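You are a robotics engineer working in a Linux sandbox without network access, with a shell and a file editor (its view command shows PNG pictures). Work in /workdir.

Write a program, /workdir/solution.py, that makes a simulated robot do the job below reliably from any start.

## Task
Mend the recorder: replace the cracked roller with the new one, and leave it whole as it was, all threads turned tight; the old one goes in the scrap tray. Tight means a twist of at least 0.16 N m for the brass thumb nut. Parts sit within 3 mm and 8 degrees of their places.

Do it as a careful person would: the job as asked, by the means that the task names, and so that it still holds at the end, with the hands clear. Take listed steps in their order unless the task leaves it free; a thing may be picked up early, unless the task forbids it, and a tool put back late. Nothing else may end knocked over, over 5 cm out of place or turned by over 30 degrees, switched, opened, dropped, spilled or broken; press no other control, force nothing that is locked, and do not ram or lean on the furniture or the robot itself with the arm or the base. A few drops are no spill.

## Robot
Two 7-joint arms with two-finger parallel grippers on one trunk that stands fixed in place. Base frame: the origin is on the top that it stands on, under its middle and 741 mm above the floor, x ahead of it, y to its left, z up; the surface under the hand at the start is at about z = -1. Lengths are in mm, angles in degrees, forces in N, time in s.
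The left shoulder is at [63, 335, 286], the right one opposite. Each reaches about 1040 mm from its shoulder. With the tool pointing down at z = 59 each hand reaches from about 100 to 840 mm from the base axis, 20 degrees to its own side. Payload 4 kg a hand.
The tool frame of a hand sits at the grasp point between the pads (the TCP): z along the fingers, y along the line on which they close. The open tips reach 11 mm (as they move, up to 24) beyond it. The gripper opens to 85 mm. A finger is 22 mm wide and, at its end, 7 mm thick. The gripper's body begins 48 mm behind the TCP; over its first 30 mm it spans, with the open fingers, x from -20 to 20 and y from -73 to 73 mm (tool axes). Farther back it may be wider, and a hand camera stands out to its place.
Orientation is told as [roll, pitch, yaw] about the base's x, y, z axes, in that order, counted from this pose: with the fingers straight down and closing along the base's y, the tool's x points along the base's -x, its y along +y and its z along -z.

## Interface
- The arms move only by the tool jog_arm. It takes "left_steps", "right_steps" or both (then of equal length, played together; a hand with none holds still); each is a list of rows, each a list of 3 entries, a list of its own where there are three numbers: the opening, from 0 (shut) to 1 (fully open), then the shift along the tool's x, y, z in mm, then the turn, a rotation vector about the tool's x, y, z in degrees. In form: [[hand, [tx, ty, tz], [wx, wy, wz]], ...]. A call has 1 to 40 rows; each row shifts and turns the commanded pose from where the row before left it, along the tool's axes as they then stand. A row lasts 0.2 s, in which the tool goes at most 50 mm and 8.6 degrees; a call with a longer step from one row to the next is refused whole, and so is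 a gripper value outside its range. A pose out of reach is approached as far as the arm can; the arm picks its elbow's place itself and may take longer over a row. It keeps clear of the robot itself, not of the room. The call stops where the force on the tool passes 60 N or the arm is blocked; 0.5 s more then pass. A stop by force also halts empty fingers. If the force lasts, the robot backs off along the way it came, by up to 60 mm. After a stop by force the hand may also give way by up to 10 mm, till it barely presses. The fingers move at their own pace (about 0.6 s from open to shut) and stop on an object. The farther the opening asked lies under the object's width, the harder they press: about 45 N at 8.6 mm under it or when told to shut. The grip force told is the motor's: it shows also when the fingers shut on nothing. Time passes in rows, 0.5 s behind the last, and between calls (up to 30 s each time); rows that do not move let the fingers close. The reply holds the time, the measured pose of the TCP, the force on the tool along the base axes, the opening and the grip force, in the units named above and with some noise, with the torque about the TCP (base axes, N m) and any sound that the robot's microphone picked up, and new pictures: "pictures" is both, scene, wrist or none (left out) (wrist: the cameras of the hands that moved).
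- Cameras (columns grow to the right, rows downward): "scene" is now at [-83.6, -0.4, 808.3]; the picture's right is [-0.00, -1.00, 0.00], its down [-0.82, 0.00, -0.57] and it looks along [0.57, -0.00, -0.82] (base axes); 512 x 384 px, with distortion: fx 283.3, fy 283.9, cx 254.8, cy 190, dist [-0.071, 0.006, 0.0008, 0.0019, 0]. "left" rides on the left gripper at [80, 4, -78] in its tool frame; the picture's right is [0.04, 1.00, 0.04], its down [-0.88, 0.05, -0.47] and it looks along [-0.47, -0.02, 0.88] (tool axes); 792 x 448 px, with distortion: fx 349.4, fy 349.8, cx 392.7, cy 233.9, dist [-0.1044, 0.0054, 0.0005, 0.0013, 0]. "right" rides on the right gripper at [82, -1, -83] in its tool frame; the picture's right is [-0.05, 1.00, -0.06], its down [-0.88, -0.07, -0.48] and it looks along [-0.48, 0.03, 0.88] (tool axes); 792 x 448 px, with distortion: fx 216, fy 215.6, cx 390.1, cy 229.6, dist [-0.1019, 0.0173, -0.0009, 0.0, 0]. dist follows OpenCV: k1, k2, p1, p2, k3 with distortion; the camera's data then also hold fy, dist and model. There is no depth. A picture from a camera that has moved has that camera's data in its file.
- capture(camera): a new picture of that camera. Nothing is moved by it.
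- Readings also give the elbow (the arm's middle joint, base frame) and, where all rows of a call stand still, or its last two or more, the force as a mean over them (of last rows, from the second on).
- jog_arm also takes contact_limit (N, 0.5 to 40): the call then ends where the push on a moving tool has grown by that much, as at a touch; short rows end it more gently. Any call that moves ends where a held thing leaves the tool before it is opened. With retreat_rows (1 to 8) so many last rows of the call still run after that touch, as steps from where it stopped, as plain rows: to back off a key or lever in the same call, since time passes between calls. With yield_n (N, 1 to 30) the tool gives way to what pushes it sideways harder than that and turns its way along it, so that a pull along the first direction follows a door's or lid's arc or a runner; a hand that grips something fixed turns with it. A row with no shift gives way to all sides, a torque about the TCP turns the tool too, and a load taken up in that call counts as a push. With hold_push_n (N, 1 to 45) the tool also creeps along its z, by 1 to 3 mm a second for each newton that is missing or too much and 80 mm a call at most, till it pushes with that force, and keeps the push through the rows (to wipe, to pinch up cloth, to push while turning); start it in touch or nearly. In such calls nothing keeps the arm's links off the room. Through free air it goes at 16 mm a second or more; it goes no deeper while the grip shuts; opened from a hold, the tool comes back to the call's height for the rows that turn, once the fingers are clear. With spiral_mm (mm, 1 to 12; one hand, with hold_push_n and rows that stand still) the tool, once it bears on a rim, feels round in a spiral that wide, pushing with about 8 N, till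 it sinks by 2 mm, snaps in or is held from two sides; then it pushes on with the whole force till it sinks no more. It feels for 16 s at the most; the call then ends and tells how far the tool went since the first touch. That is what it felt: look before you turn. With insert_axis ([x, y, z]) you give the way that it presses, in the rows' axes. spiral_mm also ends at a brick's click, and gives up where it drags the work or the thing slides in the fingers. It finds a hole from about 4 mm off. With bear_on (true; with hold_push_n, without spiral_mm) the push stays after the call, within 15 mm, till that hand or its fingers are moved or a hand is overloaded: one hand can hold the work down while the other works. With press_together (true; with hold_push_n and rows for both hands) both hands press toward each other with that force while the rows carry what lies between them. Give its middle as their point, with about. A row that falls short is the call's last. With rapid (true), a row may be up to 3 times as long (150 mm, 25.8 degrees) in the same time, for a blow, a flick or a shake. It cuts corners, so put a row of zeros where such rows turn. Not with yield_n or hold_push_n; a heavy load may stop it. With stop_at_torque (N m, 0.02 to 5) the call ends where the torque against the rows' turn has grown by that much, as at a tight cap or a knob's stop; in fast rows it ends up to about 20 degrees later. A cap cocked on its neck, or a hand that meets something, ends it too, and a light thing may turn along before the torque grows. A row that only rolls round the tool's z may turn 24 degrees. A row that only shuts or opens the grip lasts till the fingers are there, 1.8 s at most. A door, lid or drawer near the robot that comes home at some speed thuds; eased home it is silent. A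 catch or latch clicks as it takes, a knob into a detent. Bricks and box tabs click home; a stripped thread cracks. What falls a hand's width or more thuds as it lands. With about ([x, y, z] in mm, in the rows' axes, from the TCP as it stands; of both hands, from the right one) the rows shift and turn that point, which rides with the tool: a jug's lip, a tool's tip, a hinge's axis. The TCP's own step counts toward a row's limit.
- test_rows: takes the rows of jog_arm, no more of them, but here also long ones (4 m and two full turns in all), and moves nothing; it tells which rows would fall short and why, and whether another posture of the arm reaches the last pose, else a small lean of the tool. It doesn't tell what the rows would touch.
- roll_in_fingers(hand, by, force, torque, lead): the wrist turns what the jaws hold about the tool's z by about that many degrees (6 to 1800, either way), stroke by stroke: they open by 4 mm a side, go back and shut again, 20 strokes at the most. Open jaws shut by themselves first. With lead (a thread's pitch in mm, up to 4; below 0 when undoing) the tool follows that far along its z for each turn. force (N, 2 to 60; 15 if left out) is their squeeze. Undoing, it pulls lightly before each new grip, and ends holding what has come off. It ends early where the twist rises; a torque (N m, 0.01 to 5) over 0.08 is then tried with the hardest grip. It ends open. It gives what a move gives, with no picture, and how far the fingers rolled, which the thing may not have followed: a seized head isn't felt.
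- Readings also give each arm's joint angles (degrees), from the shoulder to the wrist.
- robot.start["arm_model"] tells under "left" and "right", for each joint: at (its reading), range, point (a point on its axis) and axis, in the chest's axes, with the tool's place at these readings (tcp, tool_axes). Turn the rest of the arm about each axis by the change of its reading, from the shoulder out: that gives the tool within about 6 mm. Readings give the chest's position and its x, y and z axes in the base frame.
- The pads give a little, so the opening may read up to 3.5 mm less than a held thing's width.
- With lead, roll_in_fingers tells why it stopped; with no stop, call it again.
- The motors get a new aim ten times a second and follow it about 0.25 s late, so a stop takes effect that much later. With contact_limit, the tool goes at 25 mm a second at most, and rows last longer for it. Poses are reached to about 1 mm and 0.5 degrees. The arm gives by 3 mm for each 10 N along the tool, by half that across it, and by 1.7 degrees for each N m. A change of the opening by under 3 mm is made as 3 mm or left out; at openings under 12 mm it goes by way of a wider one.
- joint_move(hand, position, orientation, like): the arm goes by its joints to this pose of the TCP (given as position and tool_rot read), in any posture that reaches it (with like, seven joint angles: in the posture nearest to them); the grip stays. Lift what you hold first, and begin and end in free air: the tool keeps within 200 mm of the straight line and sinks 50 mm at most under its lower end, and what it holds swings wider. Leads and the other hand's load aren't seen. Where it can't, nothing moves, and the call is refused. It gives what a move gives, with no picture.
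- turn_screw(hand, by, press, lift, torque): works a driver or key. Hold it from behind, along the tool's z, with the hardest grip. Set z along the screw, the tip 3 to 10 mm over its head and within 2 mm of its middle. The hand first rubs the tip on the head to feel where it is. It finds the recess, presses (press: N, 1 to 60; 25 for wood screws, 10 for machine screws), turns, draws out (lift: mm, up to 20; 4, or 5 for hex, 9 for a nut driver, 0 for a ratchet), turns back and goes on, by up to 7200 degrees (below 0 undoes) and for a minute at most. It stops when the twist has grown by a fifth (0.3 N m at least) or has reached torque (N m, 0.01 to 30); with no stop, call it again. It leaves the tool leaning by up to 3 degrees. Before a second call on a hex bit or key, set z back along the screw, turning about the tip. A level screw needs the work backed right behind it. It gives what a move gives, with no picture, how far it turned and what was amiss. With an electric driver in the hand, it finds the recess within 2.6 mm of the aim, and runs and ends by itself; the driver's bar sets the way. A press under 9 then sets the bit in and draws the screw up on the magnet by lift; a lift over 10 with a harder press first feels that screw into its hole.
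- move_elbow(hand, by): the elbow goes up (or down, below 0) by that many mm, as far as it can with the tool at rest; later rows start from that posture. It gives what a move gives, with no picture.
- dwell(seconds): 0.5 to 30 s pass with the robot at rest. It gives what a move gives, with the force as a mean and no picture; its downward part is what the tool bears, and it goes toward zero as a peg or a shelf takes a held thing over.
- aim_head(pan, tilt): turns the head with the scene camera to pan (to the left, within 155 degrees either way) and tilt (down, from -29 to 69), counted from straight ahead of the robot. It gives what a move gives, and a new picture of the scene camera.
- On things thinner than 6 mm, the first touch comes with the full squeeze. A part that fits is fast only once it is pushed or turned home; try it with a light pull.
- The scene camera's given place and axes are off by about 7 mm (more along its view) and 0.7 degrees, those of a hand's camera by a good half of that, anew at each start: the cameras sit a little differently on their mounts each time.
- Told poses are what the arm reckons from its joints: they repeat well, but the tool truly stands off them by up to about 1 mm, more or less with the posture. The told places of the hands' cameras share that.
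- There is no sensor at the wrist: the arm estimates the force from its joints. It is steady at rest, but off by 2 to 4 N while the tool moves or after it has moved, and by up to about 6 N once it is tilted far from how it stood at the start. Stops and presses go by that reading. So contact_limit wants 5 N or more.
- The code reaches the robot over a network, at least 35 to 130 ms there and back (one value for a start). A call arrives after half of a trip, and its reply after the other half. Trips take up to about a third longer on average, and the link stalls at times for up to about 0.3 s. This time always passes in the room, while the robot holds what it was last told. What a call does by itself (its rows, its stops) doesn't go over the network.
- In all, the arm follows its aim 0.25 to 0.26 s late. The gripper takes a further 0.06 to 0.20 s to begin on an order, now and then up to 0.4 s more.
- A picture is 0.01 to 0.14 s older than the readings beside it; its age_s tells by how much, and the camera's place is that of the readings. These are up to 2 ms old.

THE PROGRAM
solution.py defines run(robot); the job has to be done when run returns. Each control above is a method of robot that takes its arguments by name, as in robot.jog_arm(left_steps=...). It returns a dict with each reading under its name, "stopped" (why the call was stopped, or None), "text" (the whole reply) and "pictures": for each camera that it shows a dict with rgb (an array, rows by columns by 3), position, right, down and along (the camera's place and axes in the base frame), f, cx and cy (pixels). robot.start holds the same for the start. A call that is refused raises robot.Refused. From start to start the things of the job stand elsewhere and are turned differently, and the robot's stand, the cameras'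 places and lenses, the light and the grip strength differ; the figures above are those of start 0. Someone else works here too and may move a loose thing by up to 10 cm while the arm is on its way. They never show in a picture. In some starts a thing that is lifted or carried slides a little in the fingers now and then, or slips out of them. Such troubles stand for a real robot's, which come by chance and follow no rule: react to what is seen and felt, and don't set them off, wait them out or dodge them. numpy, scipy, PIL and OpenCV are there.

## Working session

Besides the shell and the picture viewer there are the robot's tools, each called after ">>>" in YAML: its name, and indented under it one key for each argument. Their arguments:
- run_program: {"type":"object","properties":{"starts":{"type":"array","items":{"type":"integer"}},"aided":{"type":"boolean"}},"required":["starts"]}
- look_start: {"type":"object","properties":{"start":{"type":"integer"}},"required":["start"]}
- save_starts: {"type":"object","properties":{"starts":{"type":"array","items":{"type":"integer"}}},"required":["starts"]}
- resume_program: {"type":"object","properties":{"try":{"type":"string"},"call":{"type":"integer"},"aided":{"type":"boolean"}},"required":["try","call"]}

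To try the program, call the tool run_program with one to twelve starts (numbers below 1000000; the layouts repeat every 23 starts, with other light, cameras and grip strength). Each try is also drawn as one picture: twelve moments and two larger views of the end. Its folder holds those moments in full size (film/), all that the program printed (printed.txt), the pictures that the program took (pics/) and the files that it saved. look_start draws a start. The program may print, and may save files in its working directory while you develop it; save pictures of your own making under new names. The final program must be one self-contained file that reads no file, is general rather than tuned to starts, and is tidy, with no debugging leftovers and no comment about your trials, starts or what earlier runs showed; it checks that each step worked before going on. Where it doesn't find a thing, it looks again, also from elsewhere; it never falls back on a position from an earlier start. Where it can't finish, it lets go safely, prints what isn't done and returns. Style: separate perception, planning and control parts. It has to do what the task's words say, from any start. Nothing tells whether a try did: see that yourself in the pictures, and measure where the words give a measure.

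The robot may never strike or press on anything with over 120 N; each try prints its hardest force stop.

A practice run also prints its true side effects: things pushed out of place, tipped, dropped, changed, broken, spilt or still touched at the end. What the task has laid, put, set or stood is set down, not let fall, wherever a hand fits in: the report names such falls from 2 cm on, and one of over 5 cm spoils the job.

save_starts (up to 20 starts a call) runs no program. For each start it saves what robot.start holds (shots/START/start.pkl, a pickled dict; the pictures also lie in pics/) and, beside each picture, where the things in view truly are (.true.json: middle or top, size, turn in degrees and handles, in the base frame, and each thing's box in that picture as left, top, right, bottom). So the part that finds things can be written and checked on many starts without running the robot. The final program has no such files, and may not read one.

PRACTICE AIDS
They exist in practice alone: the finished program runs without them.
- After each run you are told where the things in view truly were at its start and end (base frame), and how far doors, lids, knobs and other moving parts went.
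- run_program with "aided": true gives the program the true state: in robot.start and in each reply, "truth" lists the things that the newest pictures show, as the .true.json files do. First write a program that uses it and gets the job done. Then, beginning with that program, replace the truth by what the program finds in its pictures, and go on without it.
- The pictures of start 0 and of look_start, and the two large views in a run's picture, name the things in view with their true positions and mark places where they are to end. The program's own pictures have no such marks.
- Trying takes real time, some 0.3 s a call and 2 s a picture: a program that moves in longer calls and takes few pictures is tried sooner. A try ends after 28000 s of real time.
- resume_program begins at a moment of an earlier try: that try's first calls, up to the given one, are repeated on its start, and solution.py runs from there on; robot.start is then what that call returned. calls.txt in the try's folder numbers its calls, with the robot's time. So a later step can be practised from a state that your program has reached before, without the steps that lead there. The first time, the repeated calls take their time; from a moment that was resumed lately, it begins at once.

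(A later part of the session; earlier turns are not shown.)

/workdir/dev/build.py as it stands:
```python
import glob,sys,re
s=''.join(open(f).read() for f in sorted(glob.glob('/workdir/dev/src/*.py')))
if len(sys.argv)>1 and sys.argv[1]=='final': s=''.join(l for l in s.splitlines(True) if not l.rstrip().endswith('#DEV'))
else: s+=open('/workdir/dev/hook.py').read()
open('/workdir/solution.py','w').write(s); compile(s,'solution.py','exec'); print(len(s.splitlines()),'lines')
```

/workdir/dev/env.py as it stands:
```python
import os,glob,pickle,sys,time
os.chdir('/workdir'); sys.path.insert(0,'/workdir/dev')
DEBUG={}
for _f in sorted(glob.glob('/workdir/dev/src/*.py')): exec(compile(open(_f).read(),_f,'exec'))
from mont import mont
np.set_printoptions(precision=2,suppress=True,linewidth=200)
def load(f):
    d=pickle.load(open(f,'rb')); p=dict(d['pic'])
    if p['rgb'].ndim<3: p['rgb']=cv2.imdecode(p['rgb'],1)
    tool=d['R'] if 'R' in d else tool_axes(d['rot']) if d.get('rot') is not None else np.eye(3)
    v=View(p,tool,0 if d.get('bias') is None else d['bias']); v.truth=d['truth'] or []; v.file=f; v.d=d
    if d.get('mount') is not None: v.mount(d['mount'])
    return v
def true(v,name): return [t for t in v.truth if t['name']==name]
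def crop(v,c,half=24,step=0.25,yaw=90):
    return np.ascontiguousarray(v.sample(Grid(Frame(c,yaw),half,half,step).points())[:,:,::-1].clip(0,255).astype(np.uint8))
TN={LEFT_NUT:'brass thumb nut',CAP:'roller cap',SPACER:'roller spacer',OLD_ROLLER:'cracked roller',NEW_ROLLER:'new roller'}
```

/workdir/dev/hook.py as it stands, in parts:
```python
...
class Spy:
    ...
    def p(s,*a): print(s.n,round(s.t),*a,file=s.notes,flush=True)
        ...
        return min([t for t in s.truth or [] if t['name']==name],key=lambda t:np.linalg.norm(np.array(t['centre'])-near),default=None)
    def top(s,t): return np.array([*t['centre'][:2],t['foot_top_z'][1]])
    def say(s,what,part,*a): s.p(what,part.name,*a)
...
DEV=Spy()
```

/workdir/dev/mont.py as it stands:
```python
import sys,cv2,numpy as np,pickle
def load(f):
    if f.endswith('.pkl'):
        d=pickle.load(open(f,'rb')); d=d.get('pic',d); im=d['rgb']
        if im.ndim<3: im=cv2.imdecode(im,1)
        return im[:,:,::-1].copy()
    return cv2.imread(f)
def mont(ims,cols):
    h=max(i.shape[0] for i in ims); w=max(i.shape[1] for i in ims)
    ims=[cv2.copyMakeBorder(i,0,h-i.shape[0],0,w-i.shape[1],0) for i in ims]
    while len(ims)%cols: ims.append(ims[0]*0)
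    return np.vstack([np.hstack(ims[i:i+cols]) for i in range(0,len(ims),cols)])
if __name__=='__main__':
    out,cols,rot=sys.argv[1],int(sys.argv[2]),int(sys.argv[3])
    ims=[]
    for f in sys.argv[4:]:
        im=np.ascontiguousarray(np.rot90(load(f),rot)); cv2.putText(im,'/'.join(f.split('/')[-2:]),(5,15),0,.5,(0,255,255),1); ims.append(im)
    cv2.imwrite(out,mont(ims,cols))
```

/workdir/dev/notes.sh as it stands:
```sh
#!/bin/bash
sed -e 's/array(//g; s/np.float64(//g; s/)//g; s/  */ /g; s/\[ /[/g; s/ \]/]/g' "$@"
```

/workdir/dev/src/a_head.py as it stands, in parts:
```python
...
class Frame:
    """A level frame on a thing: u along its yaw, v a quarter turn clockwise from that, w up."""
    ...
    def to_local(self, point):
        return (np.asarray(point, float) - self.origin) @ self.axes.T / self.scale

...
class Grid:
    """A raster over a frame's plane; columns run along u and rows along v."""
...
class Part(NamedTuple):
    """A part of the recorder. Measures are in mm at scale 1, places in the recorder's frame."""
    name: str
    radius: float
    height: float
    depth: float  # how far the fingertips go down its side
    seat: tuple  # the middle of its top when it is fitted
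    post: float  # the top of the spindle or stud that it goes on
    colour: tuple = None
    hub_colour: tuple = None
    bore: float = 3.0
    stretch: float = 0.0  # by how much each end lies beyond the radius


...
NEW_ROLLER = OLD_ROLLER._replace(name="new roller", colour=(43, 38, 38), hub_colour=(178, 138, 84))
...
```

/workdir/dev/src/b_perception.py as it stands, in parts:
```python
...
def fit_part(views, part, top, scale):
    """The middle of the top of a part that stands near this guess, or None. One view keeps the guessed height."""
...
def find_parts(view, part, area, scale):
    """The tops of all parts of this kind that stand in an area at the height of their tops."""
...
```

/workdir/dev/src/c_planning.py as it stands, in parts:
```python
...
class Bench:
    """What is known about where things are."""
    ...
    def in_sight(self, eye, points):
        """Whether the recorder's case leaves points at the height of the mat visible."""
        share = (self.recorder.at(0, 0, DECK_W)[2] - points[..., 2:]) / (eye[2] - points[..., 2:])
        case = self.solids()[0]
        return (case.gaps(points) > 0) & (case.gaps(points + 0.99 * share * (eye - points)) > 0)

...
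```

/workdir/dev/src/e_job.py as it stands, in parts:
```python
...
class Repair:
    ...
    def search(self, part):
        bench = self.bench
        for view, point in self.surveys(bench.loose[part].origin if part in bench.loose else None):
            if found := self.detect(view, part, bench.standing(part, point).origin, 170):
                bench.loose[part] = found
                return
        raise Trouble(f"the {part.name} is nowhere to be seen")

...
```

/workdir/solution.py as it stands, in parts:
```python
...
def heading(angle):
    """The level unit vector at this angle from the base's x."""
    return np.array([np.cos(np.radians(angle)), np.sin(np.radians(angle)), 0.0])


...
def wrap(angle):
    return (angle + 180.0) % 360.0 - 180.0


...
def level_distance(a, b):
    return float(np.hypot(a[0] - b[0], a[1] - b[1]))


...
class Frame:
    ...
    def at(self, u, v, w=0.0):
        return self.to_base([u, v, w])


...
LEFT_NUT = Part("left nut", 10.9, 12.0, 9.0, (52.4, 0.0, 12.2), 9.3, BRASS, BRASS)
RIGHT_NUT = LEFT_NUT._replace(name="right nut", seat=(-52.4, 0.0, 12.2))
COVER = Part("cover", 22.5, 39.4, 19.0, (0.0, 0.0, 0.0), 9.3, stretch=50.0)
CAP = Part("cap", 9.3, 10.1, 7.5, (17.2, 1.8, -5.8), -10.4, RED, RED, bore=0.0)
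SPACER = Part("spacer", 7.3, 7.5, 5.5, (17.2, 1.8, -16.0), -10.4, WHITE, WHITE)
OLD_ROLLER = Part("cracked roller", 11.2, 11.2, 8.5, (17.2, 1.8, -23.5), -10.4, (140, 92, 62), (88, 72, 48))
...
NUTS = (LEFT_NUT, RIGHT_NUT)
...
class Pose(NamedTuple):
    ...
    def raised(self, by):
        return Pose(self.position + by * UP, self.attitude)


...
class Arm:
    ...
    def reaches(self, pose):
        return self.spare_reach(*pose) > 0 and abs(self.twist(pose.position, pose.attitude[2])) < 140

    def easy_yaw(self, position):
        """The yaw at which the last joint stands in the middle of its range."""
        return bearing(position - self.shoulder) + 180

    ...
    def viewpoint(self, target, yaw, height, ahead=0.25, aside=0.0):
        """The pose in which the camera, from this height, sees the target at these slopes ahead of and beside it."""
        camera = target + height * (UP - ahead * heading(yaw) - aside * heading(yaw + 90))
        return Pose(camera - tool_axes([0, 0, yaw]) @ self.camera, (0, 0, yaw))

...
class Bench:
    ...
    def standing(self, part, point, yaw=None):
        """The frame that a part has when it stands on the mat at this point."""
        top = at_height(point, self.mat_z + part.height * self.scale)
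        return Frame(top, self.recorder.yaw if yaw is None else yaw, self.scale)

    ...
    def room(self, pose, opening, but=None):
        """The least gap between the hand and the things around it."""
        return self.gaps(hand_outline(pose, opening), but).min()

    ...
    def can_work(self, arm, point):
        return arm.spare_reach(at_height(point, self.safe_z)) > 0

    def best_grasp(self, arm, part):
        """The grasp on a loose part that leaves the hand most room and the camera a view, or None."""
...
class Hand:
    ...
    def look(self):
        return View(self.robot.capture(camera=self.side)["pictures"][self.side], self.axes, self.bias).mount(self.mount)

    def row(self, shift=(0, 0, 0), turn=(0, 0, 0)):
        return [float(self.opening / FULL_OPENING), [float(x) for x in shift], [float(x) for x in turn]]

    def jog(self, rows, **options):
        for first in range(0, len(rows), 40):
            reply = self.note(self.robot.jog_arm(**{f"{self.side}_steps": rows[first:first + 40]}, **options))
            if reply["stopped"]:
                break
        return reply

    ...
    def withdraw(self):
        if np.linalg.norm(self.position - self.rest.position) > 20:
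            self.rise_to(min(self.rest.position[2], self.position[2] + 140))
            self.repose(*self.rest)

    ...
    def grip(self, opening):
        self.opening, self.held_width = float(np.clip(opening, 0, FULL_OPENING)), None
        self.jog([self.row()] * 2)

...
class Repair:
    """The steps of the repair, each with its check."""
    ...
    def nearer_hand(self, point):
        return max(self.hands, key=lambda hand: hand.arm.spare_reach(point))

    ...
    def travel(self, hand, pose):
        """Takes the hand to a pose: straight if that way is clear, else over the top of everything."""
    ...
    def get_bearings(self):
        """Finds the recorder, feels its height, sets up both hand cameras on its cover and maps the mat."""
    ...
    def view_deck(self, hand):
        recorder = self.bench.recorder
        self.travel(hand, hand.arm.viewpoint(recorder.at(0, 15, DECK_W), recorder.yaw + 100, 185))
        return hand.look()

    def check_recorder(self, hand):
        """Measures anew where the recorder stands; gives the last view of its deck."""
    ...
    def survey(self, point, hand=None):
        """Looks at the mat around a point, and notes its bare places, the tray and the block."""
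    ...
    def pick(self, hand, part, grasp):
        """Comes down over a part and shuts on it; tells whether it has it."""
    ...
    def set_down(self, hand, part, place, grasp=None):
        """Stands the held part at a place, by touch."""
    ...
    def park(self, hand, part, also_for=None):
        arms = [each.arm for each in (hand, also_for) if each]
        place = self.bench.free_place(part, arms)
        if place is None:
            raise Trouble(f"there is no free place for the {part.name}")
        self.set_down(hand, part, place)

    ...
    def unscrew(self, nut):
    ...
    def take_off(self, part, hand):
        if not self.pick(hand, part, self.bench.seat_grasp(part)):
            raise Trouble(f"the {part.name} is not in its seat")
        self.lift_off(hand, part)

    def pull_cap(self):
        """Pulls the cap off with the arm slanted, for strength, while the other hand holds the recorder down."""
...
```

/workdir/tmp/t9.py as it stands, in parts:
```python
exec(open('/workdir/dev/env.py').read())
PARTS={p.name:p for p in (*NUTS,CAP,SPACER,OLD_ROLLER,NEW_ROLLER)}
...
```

```bash
cd /workdir && grep -E "moved|not at its|pick failed" runs/030*/notes.txt | cut -c1-150; dev/notes.sh runs/030_start7/notes.txt | tail -22 | head -9| cut -c1-200; echo; dev/notes.sh runs/030_start1/notes.txt | grep -v ' nut [0-9]' | tail -52 | cut -c1-180 | grep -v follow
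```

```text
runs/030_start7/notes.txt:347 589 not at its place new roller
runs/030_start7/notes.txt:357 609 not at its place new roller
runs/030_start7/notes.txt:367 628 not at its place new roller
runs/030_start7/notes.txt:377 648 not at its place new roller
runs/030_start7/notes.txt:387 668 not at its place new roller
runs/030_start7/notes.txt:397 688 not at its place new roller
runs/030_start7/notes.txt:407 706 not at its place new roller
runs/030_start7/notes.txt:417 724 not at its place new roller
runs/030_start7/notes.txt:427 744 not at its place new roller
336 572 over the mat new roller r w 22.7 ([0.19, -0.16, 20.7], 1
339 576 set down new roller [-1.06 -0.3 0.1]
347 589 not at its place new roller
351 597 slabs ([458.63, -127.41], 30.0 ([446.0, -124.0, 19.0], 37.0 [-246.45 -45.91]
357 609 not at its place new roller
361 617 slabs ([456.15, -127.28], 30.0 ([446.0, -124.0, 19.0], 37.0 [-246.45 -45.91]
367 628 not at its place new roller
371 636 slabs ([456.15, -127.26], 30.0 ([446.0, -124.0, 19.0], 37.0 [-246.45 -45.91]
377 648 not at its place new roller

355 603 found spacer one [0.3 -0.57] two ([0.3 , -0.55, 0.13], 0.0 0 [0.51 -0.05 -0.01] [-0.1 -0.03 -0.02] 0.07 1.0 -0.92
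361 609 picked spacer l w 14.7 ([0. , 0. , 21.9], 0
368 616 over the post spacer l w 14.7 ([0.33, 0.12, 22.4], 0
370 621 put on spacer True [-0.32 -0.04 0.14]
371 621 gap seen spacer inf ([-0.79, 0. , 0.06], [0.29, -0.09, -0.11], 0.26, 1.0, 0.06
372 621 touching spacer l w 14.7 ([0.41, 0.25, 22.3], 0
377 626 seated spacer ([0.17, -0.17, 0.61], 0
383 633 found cap one [-0.22 0.08] two ([-0.39, 0. , -0.72], -0.4 0 [0. -0.49 -0.33] [-0.04 0.09 -0.06] 0.03 1.0 0.01
389 639 picked cap l w 18.7 ([-0.24, 0. , 21.7], 0
394 646 over the post cap l w 18.7 ([-0.64, 0.34, 22.], 1
397 651 put on cap True [0.37 0.13 0.23]
398 651 gap seen cap 1.0340773521182924 ([-0.18, -0.52, -0.39], [0.02, 0.21, -0.05], 0.13, 1.0, 0.34
399 651 touching cap l w 18.7 ([-0.23, 0.07, 21.8], 0
412 664 ! press_cap>bear heard: snap
412 664 press cap True [0. 0.4 38.5]
418 670 seated cap ([0.18, -0.04, 0.4], 0
424 678 found cover one [-0.69 0.] two ([-0.69, 0. , 0.05], 0.0 0
431 686 picked cover l w 44.9 ([-0.36, -0.59, 22.6], 0
437 694 over the post cover l w 44.9 ([-0.12, -0.21, 21.9], 0
439 704 put on cover True [0.46 -0.63 -0.15]
440 704 gap seen cover 0.6375919260866505 ([-0.18, -0.52, -0.39], [0.02, 0.21, -0.05], 0.13, 1.0, 0.34
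441 704 touching cover l w 44.9 ([-0.55, 0.22, 21.8], 0
445 711 seated cover ([0.37, 0.19, 0.6], 0
445 711 == left nut
451 718 found left nut one [-0.07 0.25] two ([-0.11, 0.26, -0.18], 0.2 0 [-0.08 -0.12 -0.54] [0.21 -0.07 -0.15] 0.12 1.0 -1.41
459 726 picked left nut l w 21.6 ([0.02, 0.03, 20.8], 0
465 734 over the post left nut l w 21.6 ([-0.17, 0.09, 20.9], 0
467 737 put on left nut True [-0.64 0.73 1.22]
469 737 touching left nut l w 21.6 ([-1.1 , 0.13, 21.], 0
472 748 nut True z 147.2 F [-4.4 1.4 -1.3] T 0.17 ez 588.0 q [-48.6 111.3]
580 896 twists left nut [0.01 -0.07 0.09 0.11 0.09 0.06 -0.06 -0.04 0.07 0.12 -0.03 0.16 0.38 0.28] 70
580 896 nut end z 141.2 F [-3. -1.6 -0.2] T 0.28 ez 627.1 q [6.1 143.]
589 909 twists left nut [0.31 0.29 0.51 0.29] 4
589 909 nut end z 141.3 F [-3.4 0.3 1.] T 0.29 ez 508.1 q [78.6 -80.6]
595 921 seated left nut ([0.16, -0.3 , 0.39], 0
595 921 == right nut
601 928 found right nut one [-0.43 -0.12] two ([-0.85, -0.16, -1.83], -1.5 0 [-0.04 -0.13 -0.54] [0.18 -0.07 -0.16] 0.13 1.0 -1.74
607 933 picked right nut l w 22.4 ([0.78, 0.11, 21.1], 0
613 943 over the post right nut l w 22.4 ([0.49, 0.4 , 21.2], 0
615 946 put on right nut True [0.15 -0.16 1.42]
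617 946 touching right nut l w 22.4 ([0.18, 0.54, 21.5], 0
620 957 nut True z 147.6 F [-1.1 0.5 -2.1] T 0.01 ez 555.0 q [-56.6 107.9]
733 1109 twists right nut [0.06 -0.05 -0.16 -0.02 0.07 -0.04 -0.08 -0.04 0.12 -0.14 -0.07 -0.07 0.23 0.28] 70
733 1109 nut end z 141.1 F [-7.3 1.2 -1.3] T 0.28 ez 615.0 q [4.4 142.4]
741 1120 twists right nut [0.43 0.36 0.24 0.28] 4
741 1120 nut end z 141.5 F [-1.4 0.4 2.3] T 0.28 ez 493.0 q [79.4 -81.1]
747 1133 seated right nut ([-0.34, 0.07, 0.39], 0
```

```bash
cd /workdir && cat > tmp/slides.py <<'E'
import re,sys,glob
for f in sorted(glob.glob(sys.argv[1]+'/notes.txt')):
    out=[];z0=None
    for l in open(f):
        m=re.search(r'(picked|pulled|over the mat|over the post|touching) (.*?) [lr] w [\d.]+ \(array\(\[(.*?)\]\), (\d+)',l)
        if m:
            v=[float(x) for x in m[3].split(',')]
            if m[1] in('picked','pulled'): z0=v
            elif abs(v[2]-z0[2])>1.4 or abs(v[0]-z0[0])>1.4 or int(m[4])>2: out.append((l.split()[0],m[1],m[2],round(v[0]-z0[0],1),round(v[2]-z0[2],1),m[4]))
    print(f.split('/')[1],out)
E
python tmp/slides.py 'runs/030*'; python tmp/slides.py 'runs/028*'; for f in runs/030*/notes.txt; do echo $f $(dev/notes.sh $f | grep -E "put on|spiral " | awk '{$1="";$2="";print}' | sed 's/put on //; s/True//; s/new roller/R/; s/spacer/S/; s/left nut/LN/; s/right nut/RN/' | tr -d '\n'); done | cut -c10-400
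```

```text
030_start0 []
030_start1 []
030_start10 []
030_start11 [('179', 'over the mat', 'right nut', -1.7, -1.6, '0'), ('251', 'over the mat', 'cap', 0.2, -0.1, '4'), ('328', 'over the post', 'new roller', 1.5, 0.3, '0'), ('332', 'touching', 'new roller', 2.6, -0.1, '0'), ('363', 'touching', 'spacer', 1.9, -0.4, '1')]
030_start13 []
030_start15 []
030_start16 []
030_start19 [('335', 'over the mat', 'new roller', 0.1, -2.5, '0'), ('361', 'over the post', 'new roller', 0.4, -2.7, '1'), ('365', 'touching', 'new roller', 0.4, -2.4, '0'), ('371', 'over the mat', 'new roller', 0.3, -2.0, '0')]
030_start21 [('427', 'over the post', 'cover', 0.0, 4.9, '0'), ('431', 'touching', 'cover', 0.8, 4.8, '0')]
030_start3 []
030_start6 []
030_start7 [('117', 'over the mat', 'left nut', -0.2, -2.4, '0')]
028_start0 [('300', 'over the mat', 'spacer', 0.3, -0.3, '3')]
028_start1 []
028_start16 [('370', 'over the mat', 'new roller', 0.6, -0.5, '16'), ('529', 'over the mat', 'cover', -0.2, 5.0, '0')]
start0/notes.txt R [0.07 0.74 0.1] S [0.66 0.18 -0.17] cap [0.01 0.09 0.46] cover [0.07 0.03 -0.41] LN [0.64 -0.7 4.4] spiral LN [-0.06 1.5 -0.4] RN [-0.07 0.11 -0.]
start1/notes.txt R [0.05 0.18 -0.05] S [-0.32 -0.04 0.14] cap [0.37 0.13 0.23] cover [0.46 -0.63 -0.15] LN [-0.64 0.73 1.22] RN [0.15 -0.16 1.42]
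start10/notes.txt R [0.58 0.43 23.7] spiral R [-0.22 -0.37 -0.2] S [0.26 -0.02 -0.02] cap [0.04 -0.29 0.23] cover [0.64 0.1 0.3] LN [-0.05 0.18 -0.09] RN [-0.03 -0.25 -0.19]
start11/notes.txt R [-0. -0.06 0.1] S [0.15 -0.72 0.18] cap [0.51 -0.23 0.9] cover [0.56 0.51 0.07] LN [0.1 -0.28 0.59] RN [0.28 0.33 0.59]
start13/notes.txt
start15/notes.txt
start16/notes.txt
start19/notes.txt R [0.43 -0.57 -2.06]
start21/notes.txt R [-0.34 -0.63 -0.15] S [-0.08 -0.09 -0.38] cap [0.81 0.14 0.16] cover [-0.58 -0.01 5.17] LN [-0.36 0.04 -0.3] RN [0.16 0.3 -0.7]
start3/notes.txt
start6/notes.txt R [0.11 0.34 0.07] S [0.46 -0.55 0.13] cap [0.47 -0.27 0.61] cover [0.68 -1.06 0.08] LN [0.17 0.23 3.86] spiral LN [-0.03 0.63 0.06] RN [-0.13 -0.19 0.46]
start7/notes.txt
```

```bash
cd /workdir && awk '$1>=329 && $1<=336 || $1>=355 && $1<=363' runs/030_start19/trace.txt | cut -c1-190; echo; awk '$1>=419 && $1<=429' runs/030_start21/trace.txt | cut -c1-190; python dev/mont.py tmp/m.png 2 0 runs/030_start19/v0356_left.pkl runs/030_start19/v0361_left.pkl runs/030_start19/v0397_left.pkl runs/030_start7/v0347_left.pkl
```

```text
329 559.1 fit>put_on>fetch>take_loose>pick>settle>move r [626.7, -77.6, 35.5] [0.2, -0.1, -160.2] F [0.9, 0.8, 1.0] T 0.05 w 32.8 0.1 q [20, 58, -8, 64, 8, 58, -9] ez 510 
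330 560.3 fit>put_on>fetch>take_loose>pick>seize>grip r [626.8, -77.6, 35.5] [0.2, -0.1, -160.2] F [0.9, 0.8, 1.0] T 0.06 w 22.0 27.4 q [20, 58, -8, 64, 8, 58, -9] ez 510 
331 560.3 fit>put_on>fetch>take_loose>pick>held>snap>look capture {'camera': 'right'}
332 562.5 fit>put_on>fetch>park>set_down>travel>rise_to r [626.3, -77.9, 185.1] [0.0, -0.3, -160.2] F [0.9, -0.2, 0.3] T -0.08 w 22.0 29.9 q [20, 49, -9, 54, 7, 78, -8] ez 563 
333 564.4 fit>put_on>fetch>park>set_down>travel>move r [447.8, -55.1, 183.5] [0.4, 0.2, -144.0] F [-0.1, -0.2, -1.1] T -0.09 w 22.0 29.4 q [26, 30, -14, 91, 9, 60, -7] ez 651 
334 566.0 fit>put_on>fetch>park>set_down>travel>move r [448.7, -54.3, 60.0] [0.0, 0.1, -144.0] F [-0.3, 0.2, -0.8] T -0.03 w 22.0 29.2 q [28, 41, -12, 99, 12, 41, -9] ez 605 
335 566.0 fit>put_on>fetch>park>set_down>held>snap>look capture {'camera': 'right'}
336 567.6 fit>put_on>fetch>park>set_down>feel_to r [448.7, -54.9, 39.2] [0.0, 0.0, -144.0] F [0.1, 0.0, 0.4] T -0.02 w 22.0 29.6 q [28, 43, -11, 100, 12, 38, -10] ez 594 
355 593.9 fit>put_on>fetch>take_loose>pick>seize>grip l [449.7, -53.7, 36.1] [-0.2, 0.1, 129.9] F [0.9, 0.9, 3.1] T -0.01 w 22.4 27.4 q [30, 52, -27, 84, 28, 50, -15] ez 544 
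356 593.9 fit>put_on>fetch>take_loose>pick>held>snap>look capture {'camera': 'left'}
357 595.3 fit>put_on>travel>rise_to l [449.1, -53.1, 185.1] [-0.2, 0.2, 129.8] F [2.6, 0.6, 1.1] T 0.02 w 22.4 26.8 q [28, 42, -32, 75, 22, 69, -11] ez 603 
358 598.0 fit>put_on>travel>move l [579.0, 160.8, 183.6] [0.0, -0.1, -161.6] F [0.5, 1.4, 3.2] T -0.11 w 22.4 26.5 q [9, 39, -15, 75, 10, 67, -44] ez 614 
359 599.0 fit>put_on>travel>move l [579.4, 161.5, 147.4] [0.1, 0.0, -162.1] F [1.0, 1.1, 2.5] T 0.04 w 22.4 26.7 q [10, 41, -15, 78, 11, 62, -44] ez 604 
360 599.9 fit>put_on>settle>move l [579.7, 160.4, 141.4] [0.1, 0.0, -162.2] F [1.3, -0.2, 3.3] T 0.0 w 22.4 27.0 q [10, 42, -15, 79, 11, 61, -44] ez 602 
361 599.9 fit>put_on>held>snap>look capture {'camera': 'left'}
362 605.5 fit>put_on>feel_to l [579.7, 160.4, 110.7] [0.1, 0.0, -162.1] F [1.3, 1.2, 4.1] T -0.03 w 22.4 26.8 q [10, 44, -14, 81, 12, 57, -44] ez 591 ['stopped in row 24 (left hand): TOUCH']
363 606.8 fit>put_on>feel_to l [579.7, 160.4, 110.7] [0.1, 0.0, -162.1] F [1.3, 1.4, 4.4] T -0.05 w 22.4 26.9 q [10, 44, -14, 81, 11, 57, -44] ez 591 ['stopped in row 4 (left hand): TOUCH']

419 705.1 fit>put_on>fetch>take_loose>pick>settle>move l [548.4, 185.5, 70.9] [-0.1, 0.0, 95.1] F [1.2, 1.0, -0.6] T -0.08 w 65.6 0.1 q [-6, 49, -38, 91, 35, 53, 40] ez 566 
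420 707.5 fit>put_on>fetch>take_loose>pick>feel_to l [548.2, 185.6, 45.5] [-0.1, 0.0, 95.1] F [1.2, -0.2, 0.8] T 0.1 w 65.6 0.0 q [-5, 51, -36, 92, 37, 50, 39] ez 554 
421 708.9 fit>put_on>fetch>take_loose>pick>seize>grip l [548.4, 185.4, 46.4] [0.1, 0.0, 95.0] F [1.7, -1.8, 3.4] T -0.01 w 47.2 37.8 q [-5, 51, -36, 92, 37, 50, 39] ez 554 
422 708.9 fit>put_on>fetch>take_loose>pick>held>snap>look capture {'camera': 'left'}
423 710.4 fit>put_on>travel>rise_to l [547.5, 185.7, 182.1] [0.0, 0.0, 95.1] F [1.6, 0.3, -0.9] T -0.06 w 47.2 37.7 q [-8, 41, -44, 83, 29, 68, 45] ez 608 
424 712.3 fit>put_on>travel>move l [534.7, -48.5, 182.8] [0.1, -0.1, 94.6] F [3.2, -0.1, -0.7] T -0.14 w 47.2 38.0 q [22, 52, -40, 58, 31, 79, 30] ez 548 
425 713.3 fit>put_on>settle>move l [533.9, -46.5, 174.5] [0.2, -0.2, 94.6] F [1.7, -1.1, -1.7] T 0.0 w 47.2 37.7 q [22, 52, -40, 59, 31, 78, 29] ez 546 
426 714.3 fit>put_on>settle>move l [534.0, -47.7, 175.3] [0.2, -0.2, 94.6] F [1.8, -1.7, -1.4] T 0.0 w 47.2 38.5 q [22, 52, -40, 59, 31, 78, 29] ez 546 
427 714.3 fit>put_on>held>snap>look capture {'camera': 'left'}
428 722.2 fit>put_on>feel_to l [533.6, -47.9, 125.2] [0.1, -0.2, 94.6] F [1.8, 0.5, 0.2] T 0.08 w 47.2 38.1 q [22, 55, -38, 63, 32, 72, 28] ez 531 ['stopped in row 36 (left hand): TOUCH']
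429 723.5 fit>put_on>feel_to l [533.6, -47.9, 125.2] [0.1, -0.1, 94.6] F [1.9, 0.9, 0.7] T 0.02 w 46.8 38.2 q [22, 55, -38, 63, 32, 72, 28] ez 531 ['stopped in row 4 (left hand): TOUCH']
```

View /workdir/tmp/m.png

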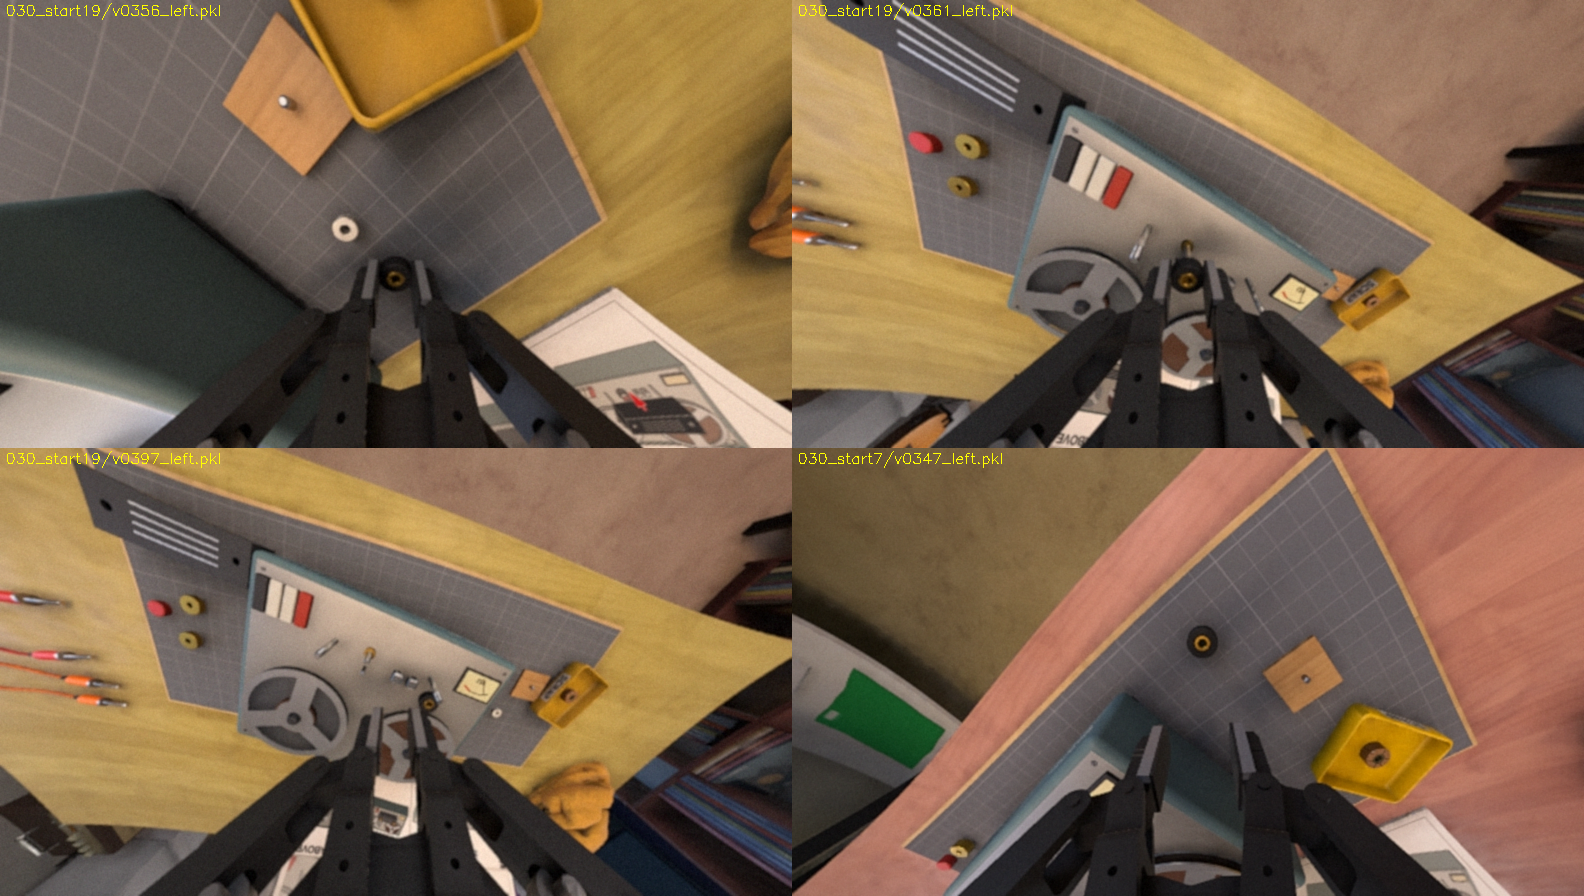

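```bash
cd /workdir && cat > tmp/u1.py <<'E'
exec(open('/workdir/dev/env.py').read())
ims=[]
for f in ['runs/030_start7/v0347_left.pkl']+sorted(glob.glob('runs/030_start15/v00[4-7]*.pkl')):
    v=load(f); 
    if 'survey' not in v.d['where'] and 'start15' in f: continue
    F=Frame(*v.d['state']['recorder']); t=true(v,'new roller')
    if not t: print(f,'no'); continue
    c=np.array([*t[0]['centre'][:2],t[0]['foot_top_z'][1]])
    r=fit_part([v],NEW_ROLLER,c,F.scale); b=Bench(F)
    print(f[9:],r is not None and r-c,*DEBUG['part'],b.in_sight(v.position,c),F.to_local(v.position),F.to_local(c))
    print('   ',[(p-c,DEBUG['score']) for p in find_parts(v,NEW_ROLLER,Grid(Frame(c),40,40,1),F.scale)])
    ims.append(crop(v,c,40,0.4))
cv2.imwrite('tmp/m.png',mont(ims,8))
ims=[]
for d in sorted(glob.glob('runs/030_*')):
    s=pickle.load(open(sorted(glob.glob(d+'/state*'))[0],'rb'))
    im=cv2.resize(s['bare'].astype(np.uint8)*200,None,fx=2,fy=2,interpolation=0)[::-1,::-1].copy(); cv2.putText(im,d[9:],(150,100),0,.5,255); ims.append(cv2.copyMakeBorder(im,2,2,2,2,0,value=90))
cv2.imwrite('tmp/m2.png',mont(ims,4))
E
python tmp/u1.py
```

```text
start7/v0347_left.pkl False [-0.29  0.08  0.16] [0.08 0.22 0.84] 0.09 1.0 -1.63 True [-242.37   58.67   62.42] [-210.84   30.75  -98.23]
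    []
start15/v0057_right.pkl [ 1.09 -1.31  0.  ] [ 0.43 -0.08  0.34] [ 0.11 -0.2  -0.52] 0.08 1.0 -2.26 True [-233.13  -31.34  163.54] [-75.06 118.71 -97.84]
    []
start15/v0058_right.pkl [ 1.2  -1.34  0.  ] [ 0.44 -0.08  0.33] [ 0.01 -0.19 -0.52] 0.09 1.0 -2.01 True [-232.92  -31.16  163.35] [-75.06 118.71 -97.84]
    []
start15/v0060_right.pkl False [ 0.36 -0.1   0.49] [ 0.74 -0.3  -0.78] 0.1 1.0 -2.43 True [-150.55  100.09  163.56] [-75.06 118.71 -97.84]
    []
start15/v0062_right.pkl False [ 0.32 -0.08  0.56] [ 0.68 -0.17 -0.64] 0.1 1.0 -1.93 True [ 12.94 107.12 163.19] [-75.06 118.71 -97.84]
    []
start15/v0066_left.pkl [ 0.27 -0.09  0.  ] [ 0.51 -0.2  -0.02] [-0.34  0.18 -0.12] 0.06 1.0 -1.36 True [233.01 -14.79 167.64] [-75.06 118.71 -97.84]
    [(array([ 0.27, -0.09,  0.  ]), 0.4200817346572876)]
start15/v0068_left.pkl [ 0.39 -0.45  0.  ] [ 0.51 -0.19  0.07] [-0.46  0.18 -0.06] 0.06 1.0 -0.77 True [149.74 104.5  168.13] [-75.06 118.71 -97.84]
    [(array([ 0.39, -0.46,  0.  ]), 0.4805121123790741)]
start15/v0072_right.pkl [ 1.12 -2.98  0.  ] [ 0.3  -0.15  0.22] [ 0.2  -0.05 -0.64] 0.1 1.0 -1.95 True [-380.93  -27.98  163.86] [-75.06 118.71 -97.84]
    []
start15/v0076_left.pkl False [ 0.44 -0.1   0.2 ] [-0.21  0.16 -0.06] 0.09 1.0 -1.26 True [380.3  -13.39 168.9 ] [-75.06 118.71 -97.84]
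    []
start15/v0078_left.pkl False [ 1.29 -0.25 -0.04] [-1.27 -0.31 -0.95] 0.04 0.72 0.02 True [ -21.47 -176.41  168.03] [-75.06 118.71 -97.84]
    []
```

View /workdir/tmp/m.png

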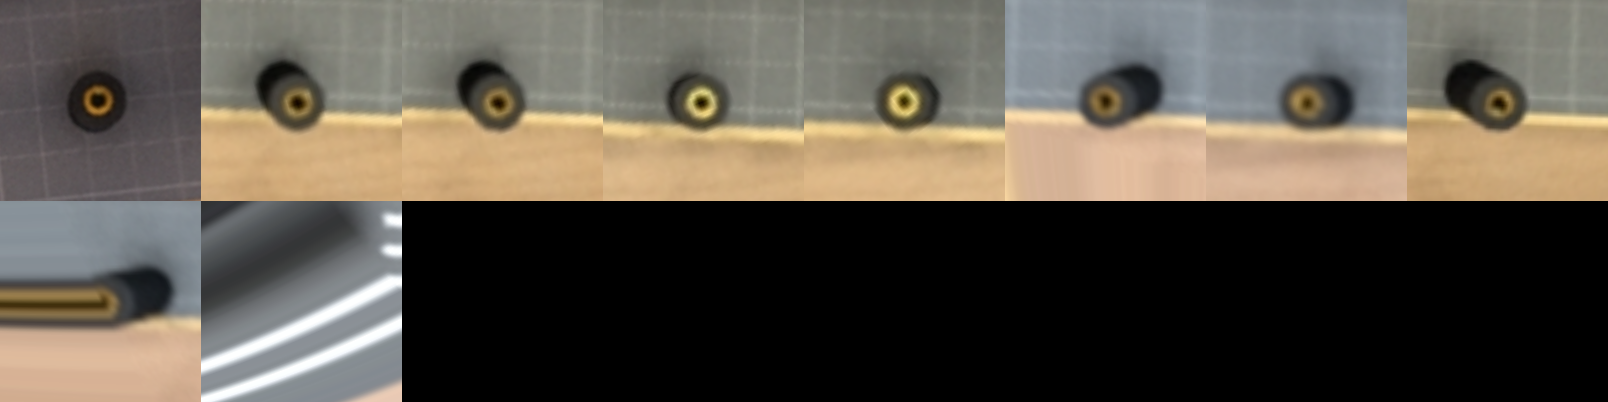

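View /workdir/tmp/m2.png

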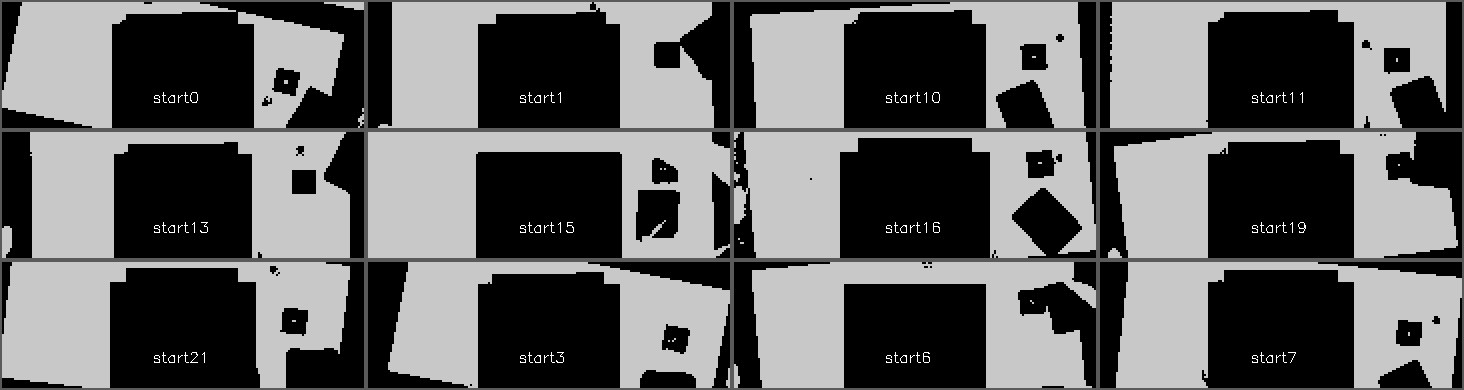

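```bash
cd /workdir && cat > tmp/jumps.py <<'E'
import glob,pickle,sys,numpy as np
for d in sorted(glob.glob(sys.argv[1])):
    last={};out=[]
    for f in sorted(glob.glob(d+'/v*.pkl')):
        D=pickle.load(open(f,'rb'))
        for t in D['truth'] or []:
            n=t['name']
            if n not in('new roller','scrap tray','reel tape recorder','head cover','roller cap','roller spacer','cracked roller'): continue
            c=np.array(t['centre'])
            held=D.get('p') is not None and np.linalg.norm(c-D['p'])<32
            if n in last and not held and not last[n][1] and np.linalg.norm((c-last[n][0])[:2])>4: out.append((f[-14:],n,(c-last[n][0]).tolist()))
            last[n]=(c,held)
    print(d,out)
E
python tmp/jumps.py 'runs/030*'; python tmp/jumps.py 'runs/027*' | grep -v '\[\]'; python - <<'E'
import pickle
D=pickle.load(open('/workdir/runs/030_start19/v0397_left.pkl','rb'))
for t in D['truth'][:3]: print(t)
E
```

```text
runs/030_start0 []
runs/030_start1 []
runs/030_start10 []
runs/030_start11 []
runs/030_start13 []
runs/030_start15 []
runs/030_start16 []
runs/030_start19 []
runs/030_start21 []
runs/030_start3 []
runs/030_start6 []
runs/030_start7 []
{'name': 'new roller', 'centre': [536.0, 87.0, 86.0], 'size': [23.0, 23.0, 11.0], 'yaw': 160.0, 'tilt': 0, 'foot_top_z': [80.0, 92.0]}
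{'name': 'roller spacer', 'centre': [494.0, -59.0, 13.0], 'size': [15.0, 15.0, 8.0], 'yaw': 41.0, 'tilt': 0, 'foot_top_z': [9.0, 16.0]}
{'name': 'head cover', 'centre': [651.0, 363.0, 29.0], 'size': [134.0, 46.0, 40.0], 'yaw': 78.0, 'tilt': 0, 'foot_top_z': [9.0, 49.0]}
```

```bash
cd /workdir && cp -r dev/src dev/src_v1 && cp dev/hook.py dev/hook_v1.py && cat > dev/exp_drop.py <<'E'


def _mend(self):
    rng=np.random.default_rng(int(abs(self.robot.start['pictures']['scene']['f'])*1000))
    left=self.hands[0]
    self.get_bearings(); b=self.bench
    def sync(part,near):
        t=DEV.true(part,near)
        if t: b.loose[part]=Frame(DEV.top(t),t['yaw'] if part is COVER else b.recorder.yaw,b.scale)
        return t
    sync(NEW_ROLLER,np.zeros(3))
    ghost=COVER._replace(name='ghost')
    b.loose[ghost]=spot=b.standing(COVER,b.recorder.at(270,-60),b.recorder.yaw+90)
    for nut in NUTS:
        self.unscrew(nut); left.withdraw(); self.check_recorder(left)
    del b.loose[ghost]
    self.take_off(COVER,left); self.set_down(left,COVER,spot); self.check_recorder(left)
    self.pull_cap()
    for part in (SPACER,OLD_ROLLER):
        self.check_recorder(left); self.take_off(part,left)
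        try: self.park(left,part)
        except Lost: left.look(); DEV.p('REAL LOSS',sync(part,left.position))
    dead=set()
    def drop(part,k):
        grasp=b.best_grasp(left.arm,part)
        if grasp is None or not b.can_work(left.arm,grasp.position) or not self.pick(left,part,grasp): DEV.p('cannot',part.name,grasp is None); dead.add(part); return
        side=1 if part is COVER else rng.choice([1,-1])
        edge=part is not COVER and rng.random()<0.55
        u=side*(rng.uniform(138,152) if edge else rng.uniform(0,220))
        v=rng.uniform(-10,10) if part is COVER else rng.uniform(-40,25)
        yaw=b.recorder.yaw if part is COVER else left.arm.easy_yaw(b.recorder.origin)
        w=17+part.height+self.sink
        real=False
        try:
            self.travel(left,Pose(b.recorder.at(u-side*45,v,w),(0,0,yaw)))
            step=left.axes.T@(side*15*heading(b.recorder.yaw))
            rows=[left.row(step)]*2; left.opening=left.width+5; left.held_width=None
            r=left.jog(rows+[left.row(step)]*3)
        except Lost: real=True
        self.robot.dwell(seconds=2)
        near=b.recorder.at(u,v,-60); del b.loose[part]
        left.grip(85)
        def find():
            others=[b.loose[p].origin for p in NUTS if p in b.loose and p is not part] if part in NUTS else []
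            DEV.truth=[t for t in DEV.truth or [] if all(level_distance(t['centre'],o)>4 for o in others)]
            return DEV.true(part,near)
        n0=DEV.n
        self.view_deck(left); t=find()
        self.survey(b.recorder.at(side*230,-20),left if side>0 or rng.random()<.3 else None); t=find() or t
        if not t: self.robot.capture(camera='scene'); t=find()
        DEV.p('DROP',part.name,'real' if real else 'edge' if edge else 'any',round(u),round(v),t and (b.recorder.to_local(t['centre']).round(),t['tilt'],t['yaw']),n0)
        if not t or t['centre'][2]<-50: dead.add(part); return
        top=DEV.top(t); b.loose[part]=Frame(top,b.recorder.yaw+wrap(2*(t['yaw']-b.recorder.yaw))/2,b.scale)
        hand=self.nearer_hand(top) if top[2]<60 else left
        if b.can_work(hand.arm,top) and top[0]>380:
            for turn,h in ((-35,150),(35,115)):
                pose=hand.arm.viewpoint(top,hand.arm.easy_yaw(top)+turn-(hand.arm.sign*50 if top[2]<60 else 0),h)
                while b.room(pose,85)<10 or pose.position[2]<b.mat_z+25: pose=pose.raised(10)
                if hand.arm.reaches(pose): self.travel(hand,pose); hand.look()
        pickle.dump(dict(part=part.name,n0=n0,n1=DEV.n,t=t),open(f'drop{k:02d}.pkl','wb'))
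        if t['tilt']>20 and not (t['tilt']>170): dead.add(part)
    order=[SPACER,CAP,LEFT_NUT,OLD_ROLLER,RIGHT_NUT,NEW_ROLLER]*3+[COVER]*2
    for k,part in enumerate(order):
        if part in dead or part not in b.loose: continue
        try: drop(part,k)
        except (Trouble,self.robot.Refused) as e: DEV.p('trouble',e); dead.add(part)
Repair.mend=_mend
E
python dev/build.py && cat dev/exp_drop.py >> solution.py
```

```text
1308 lines
```

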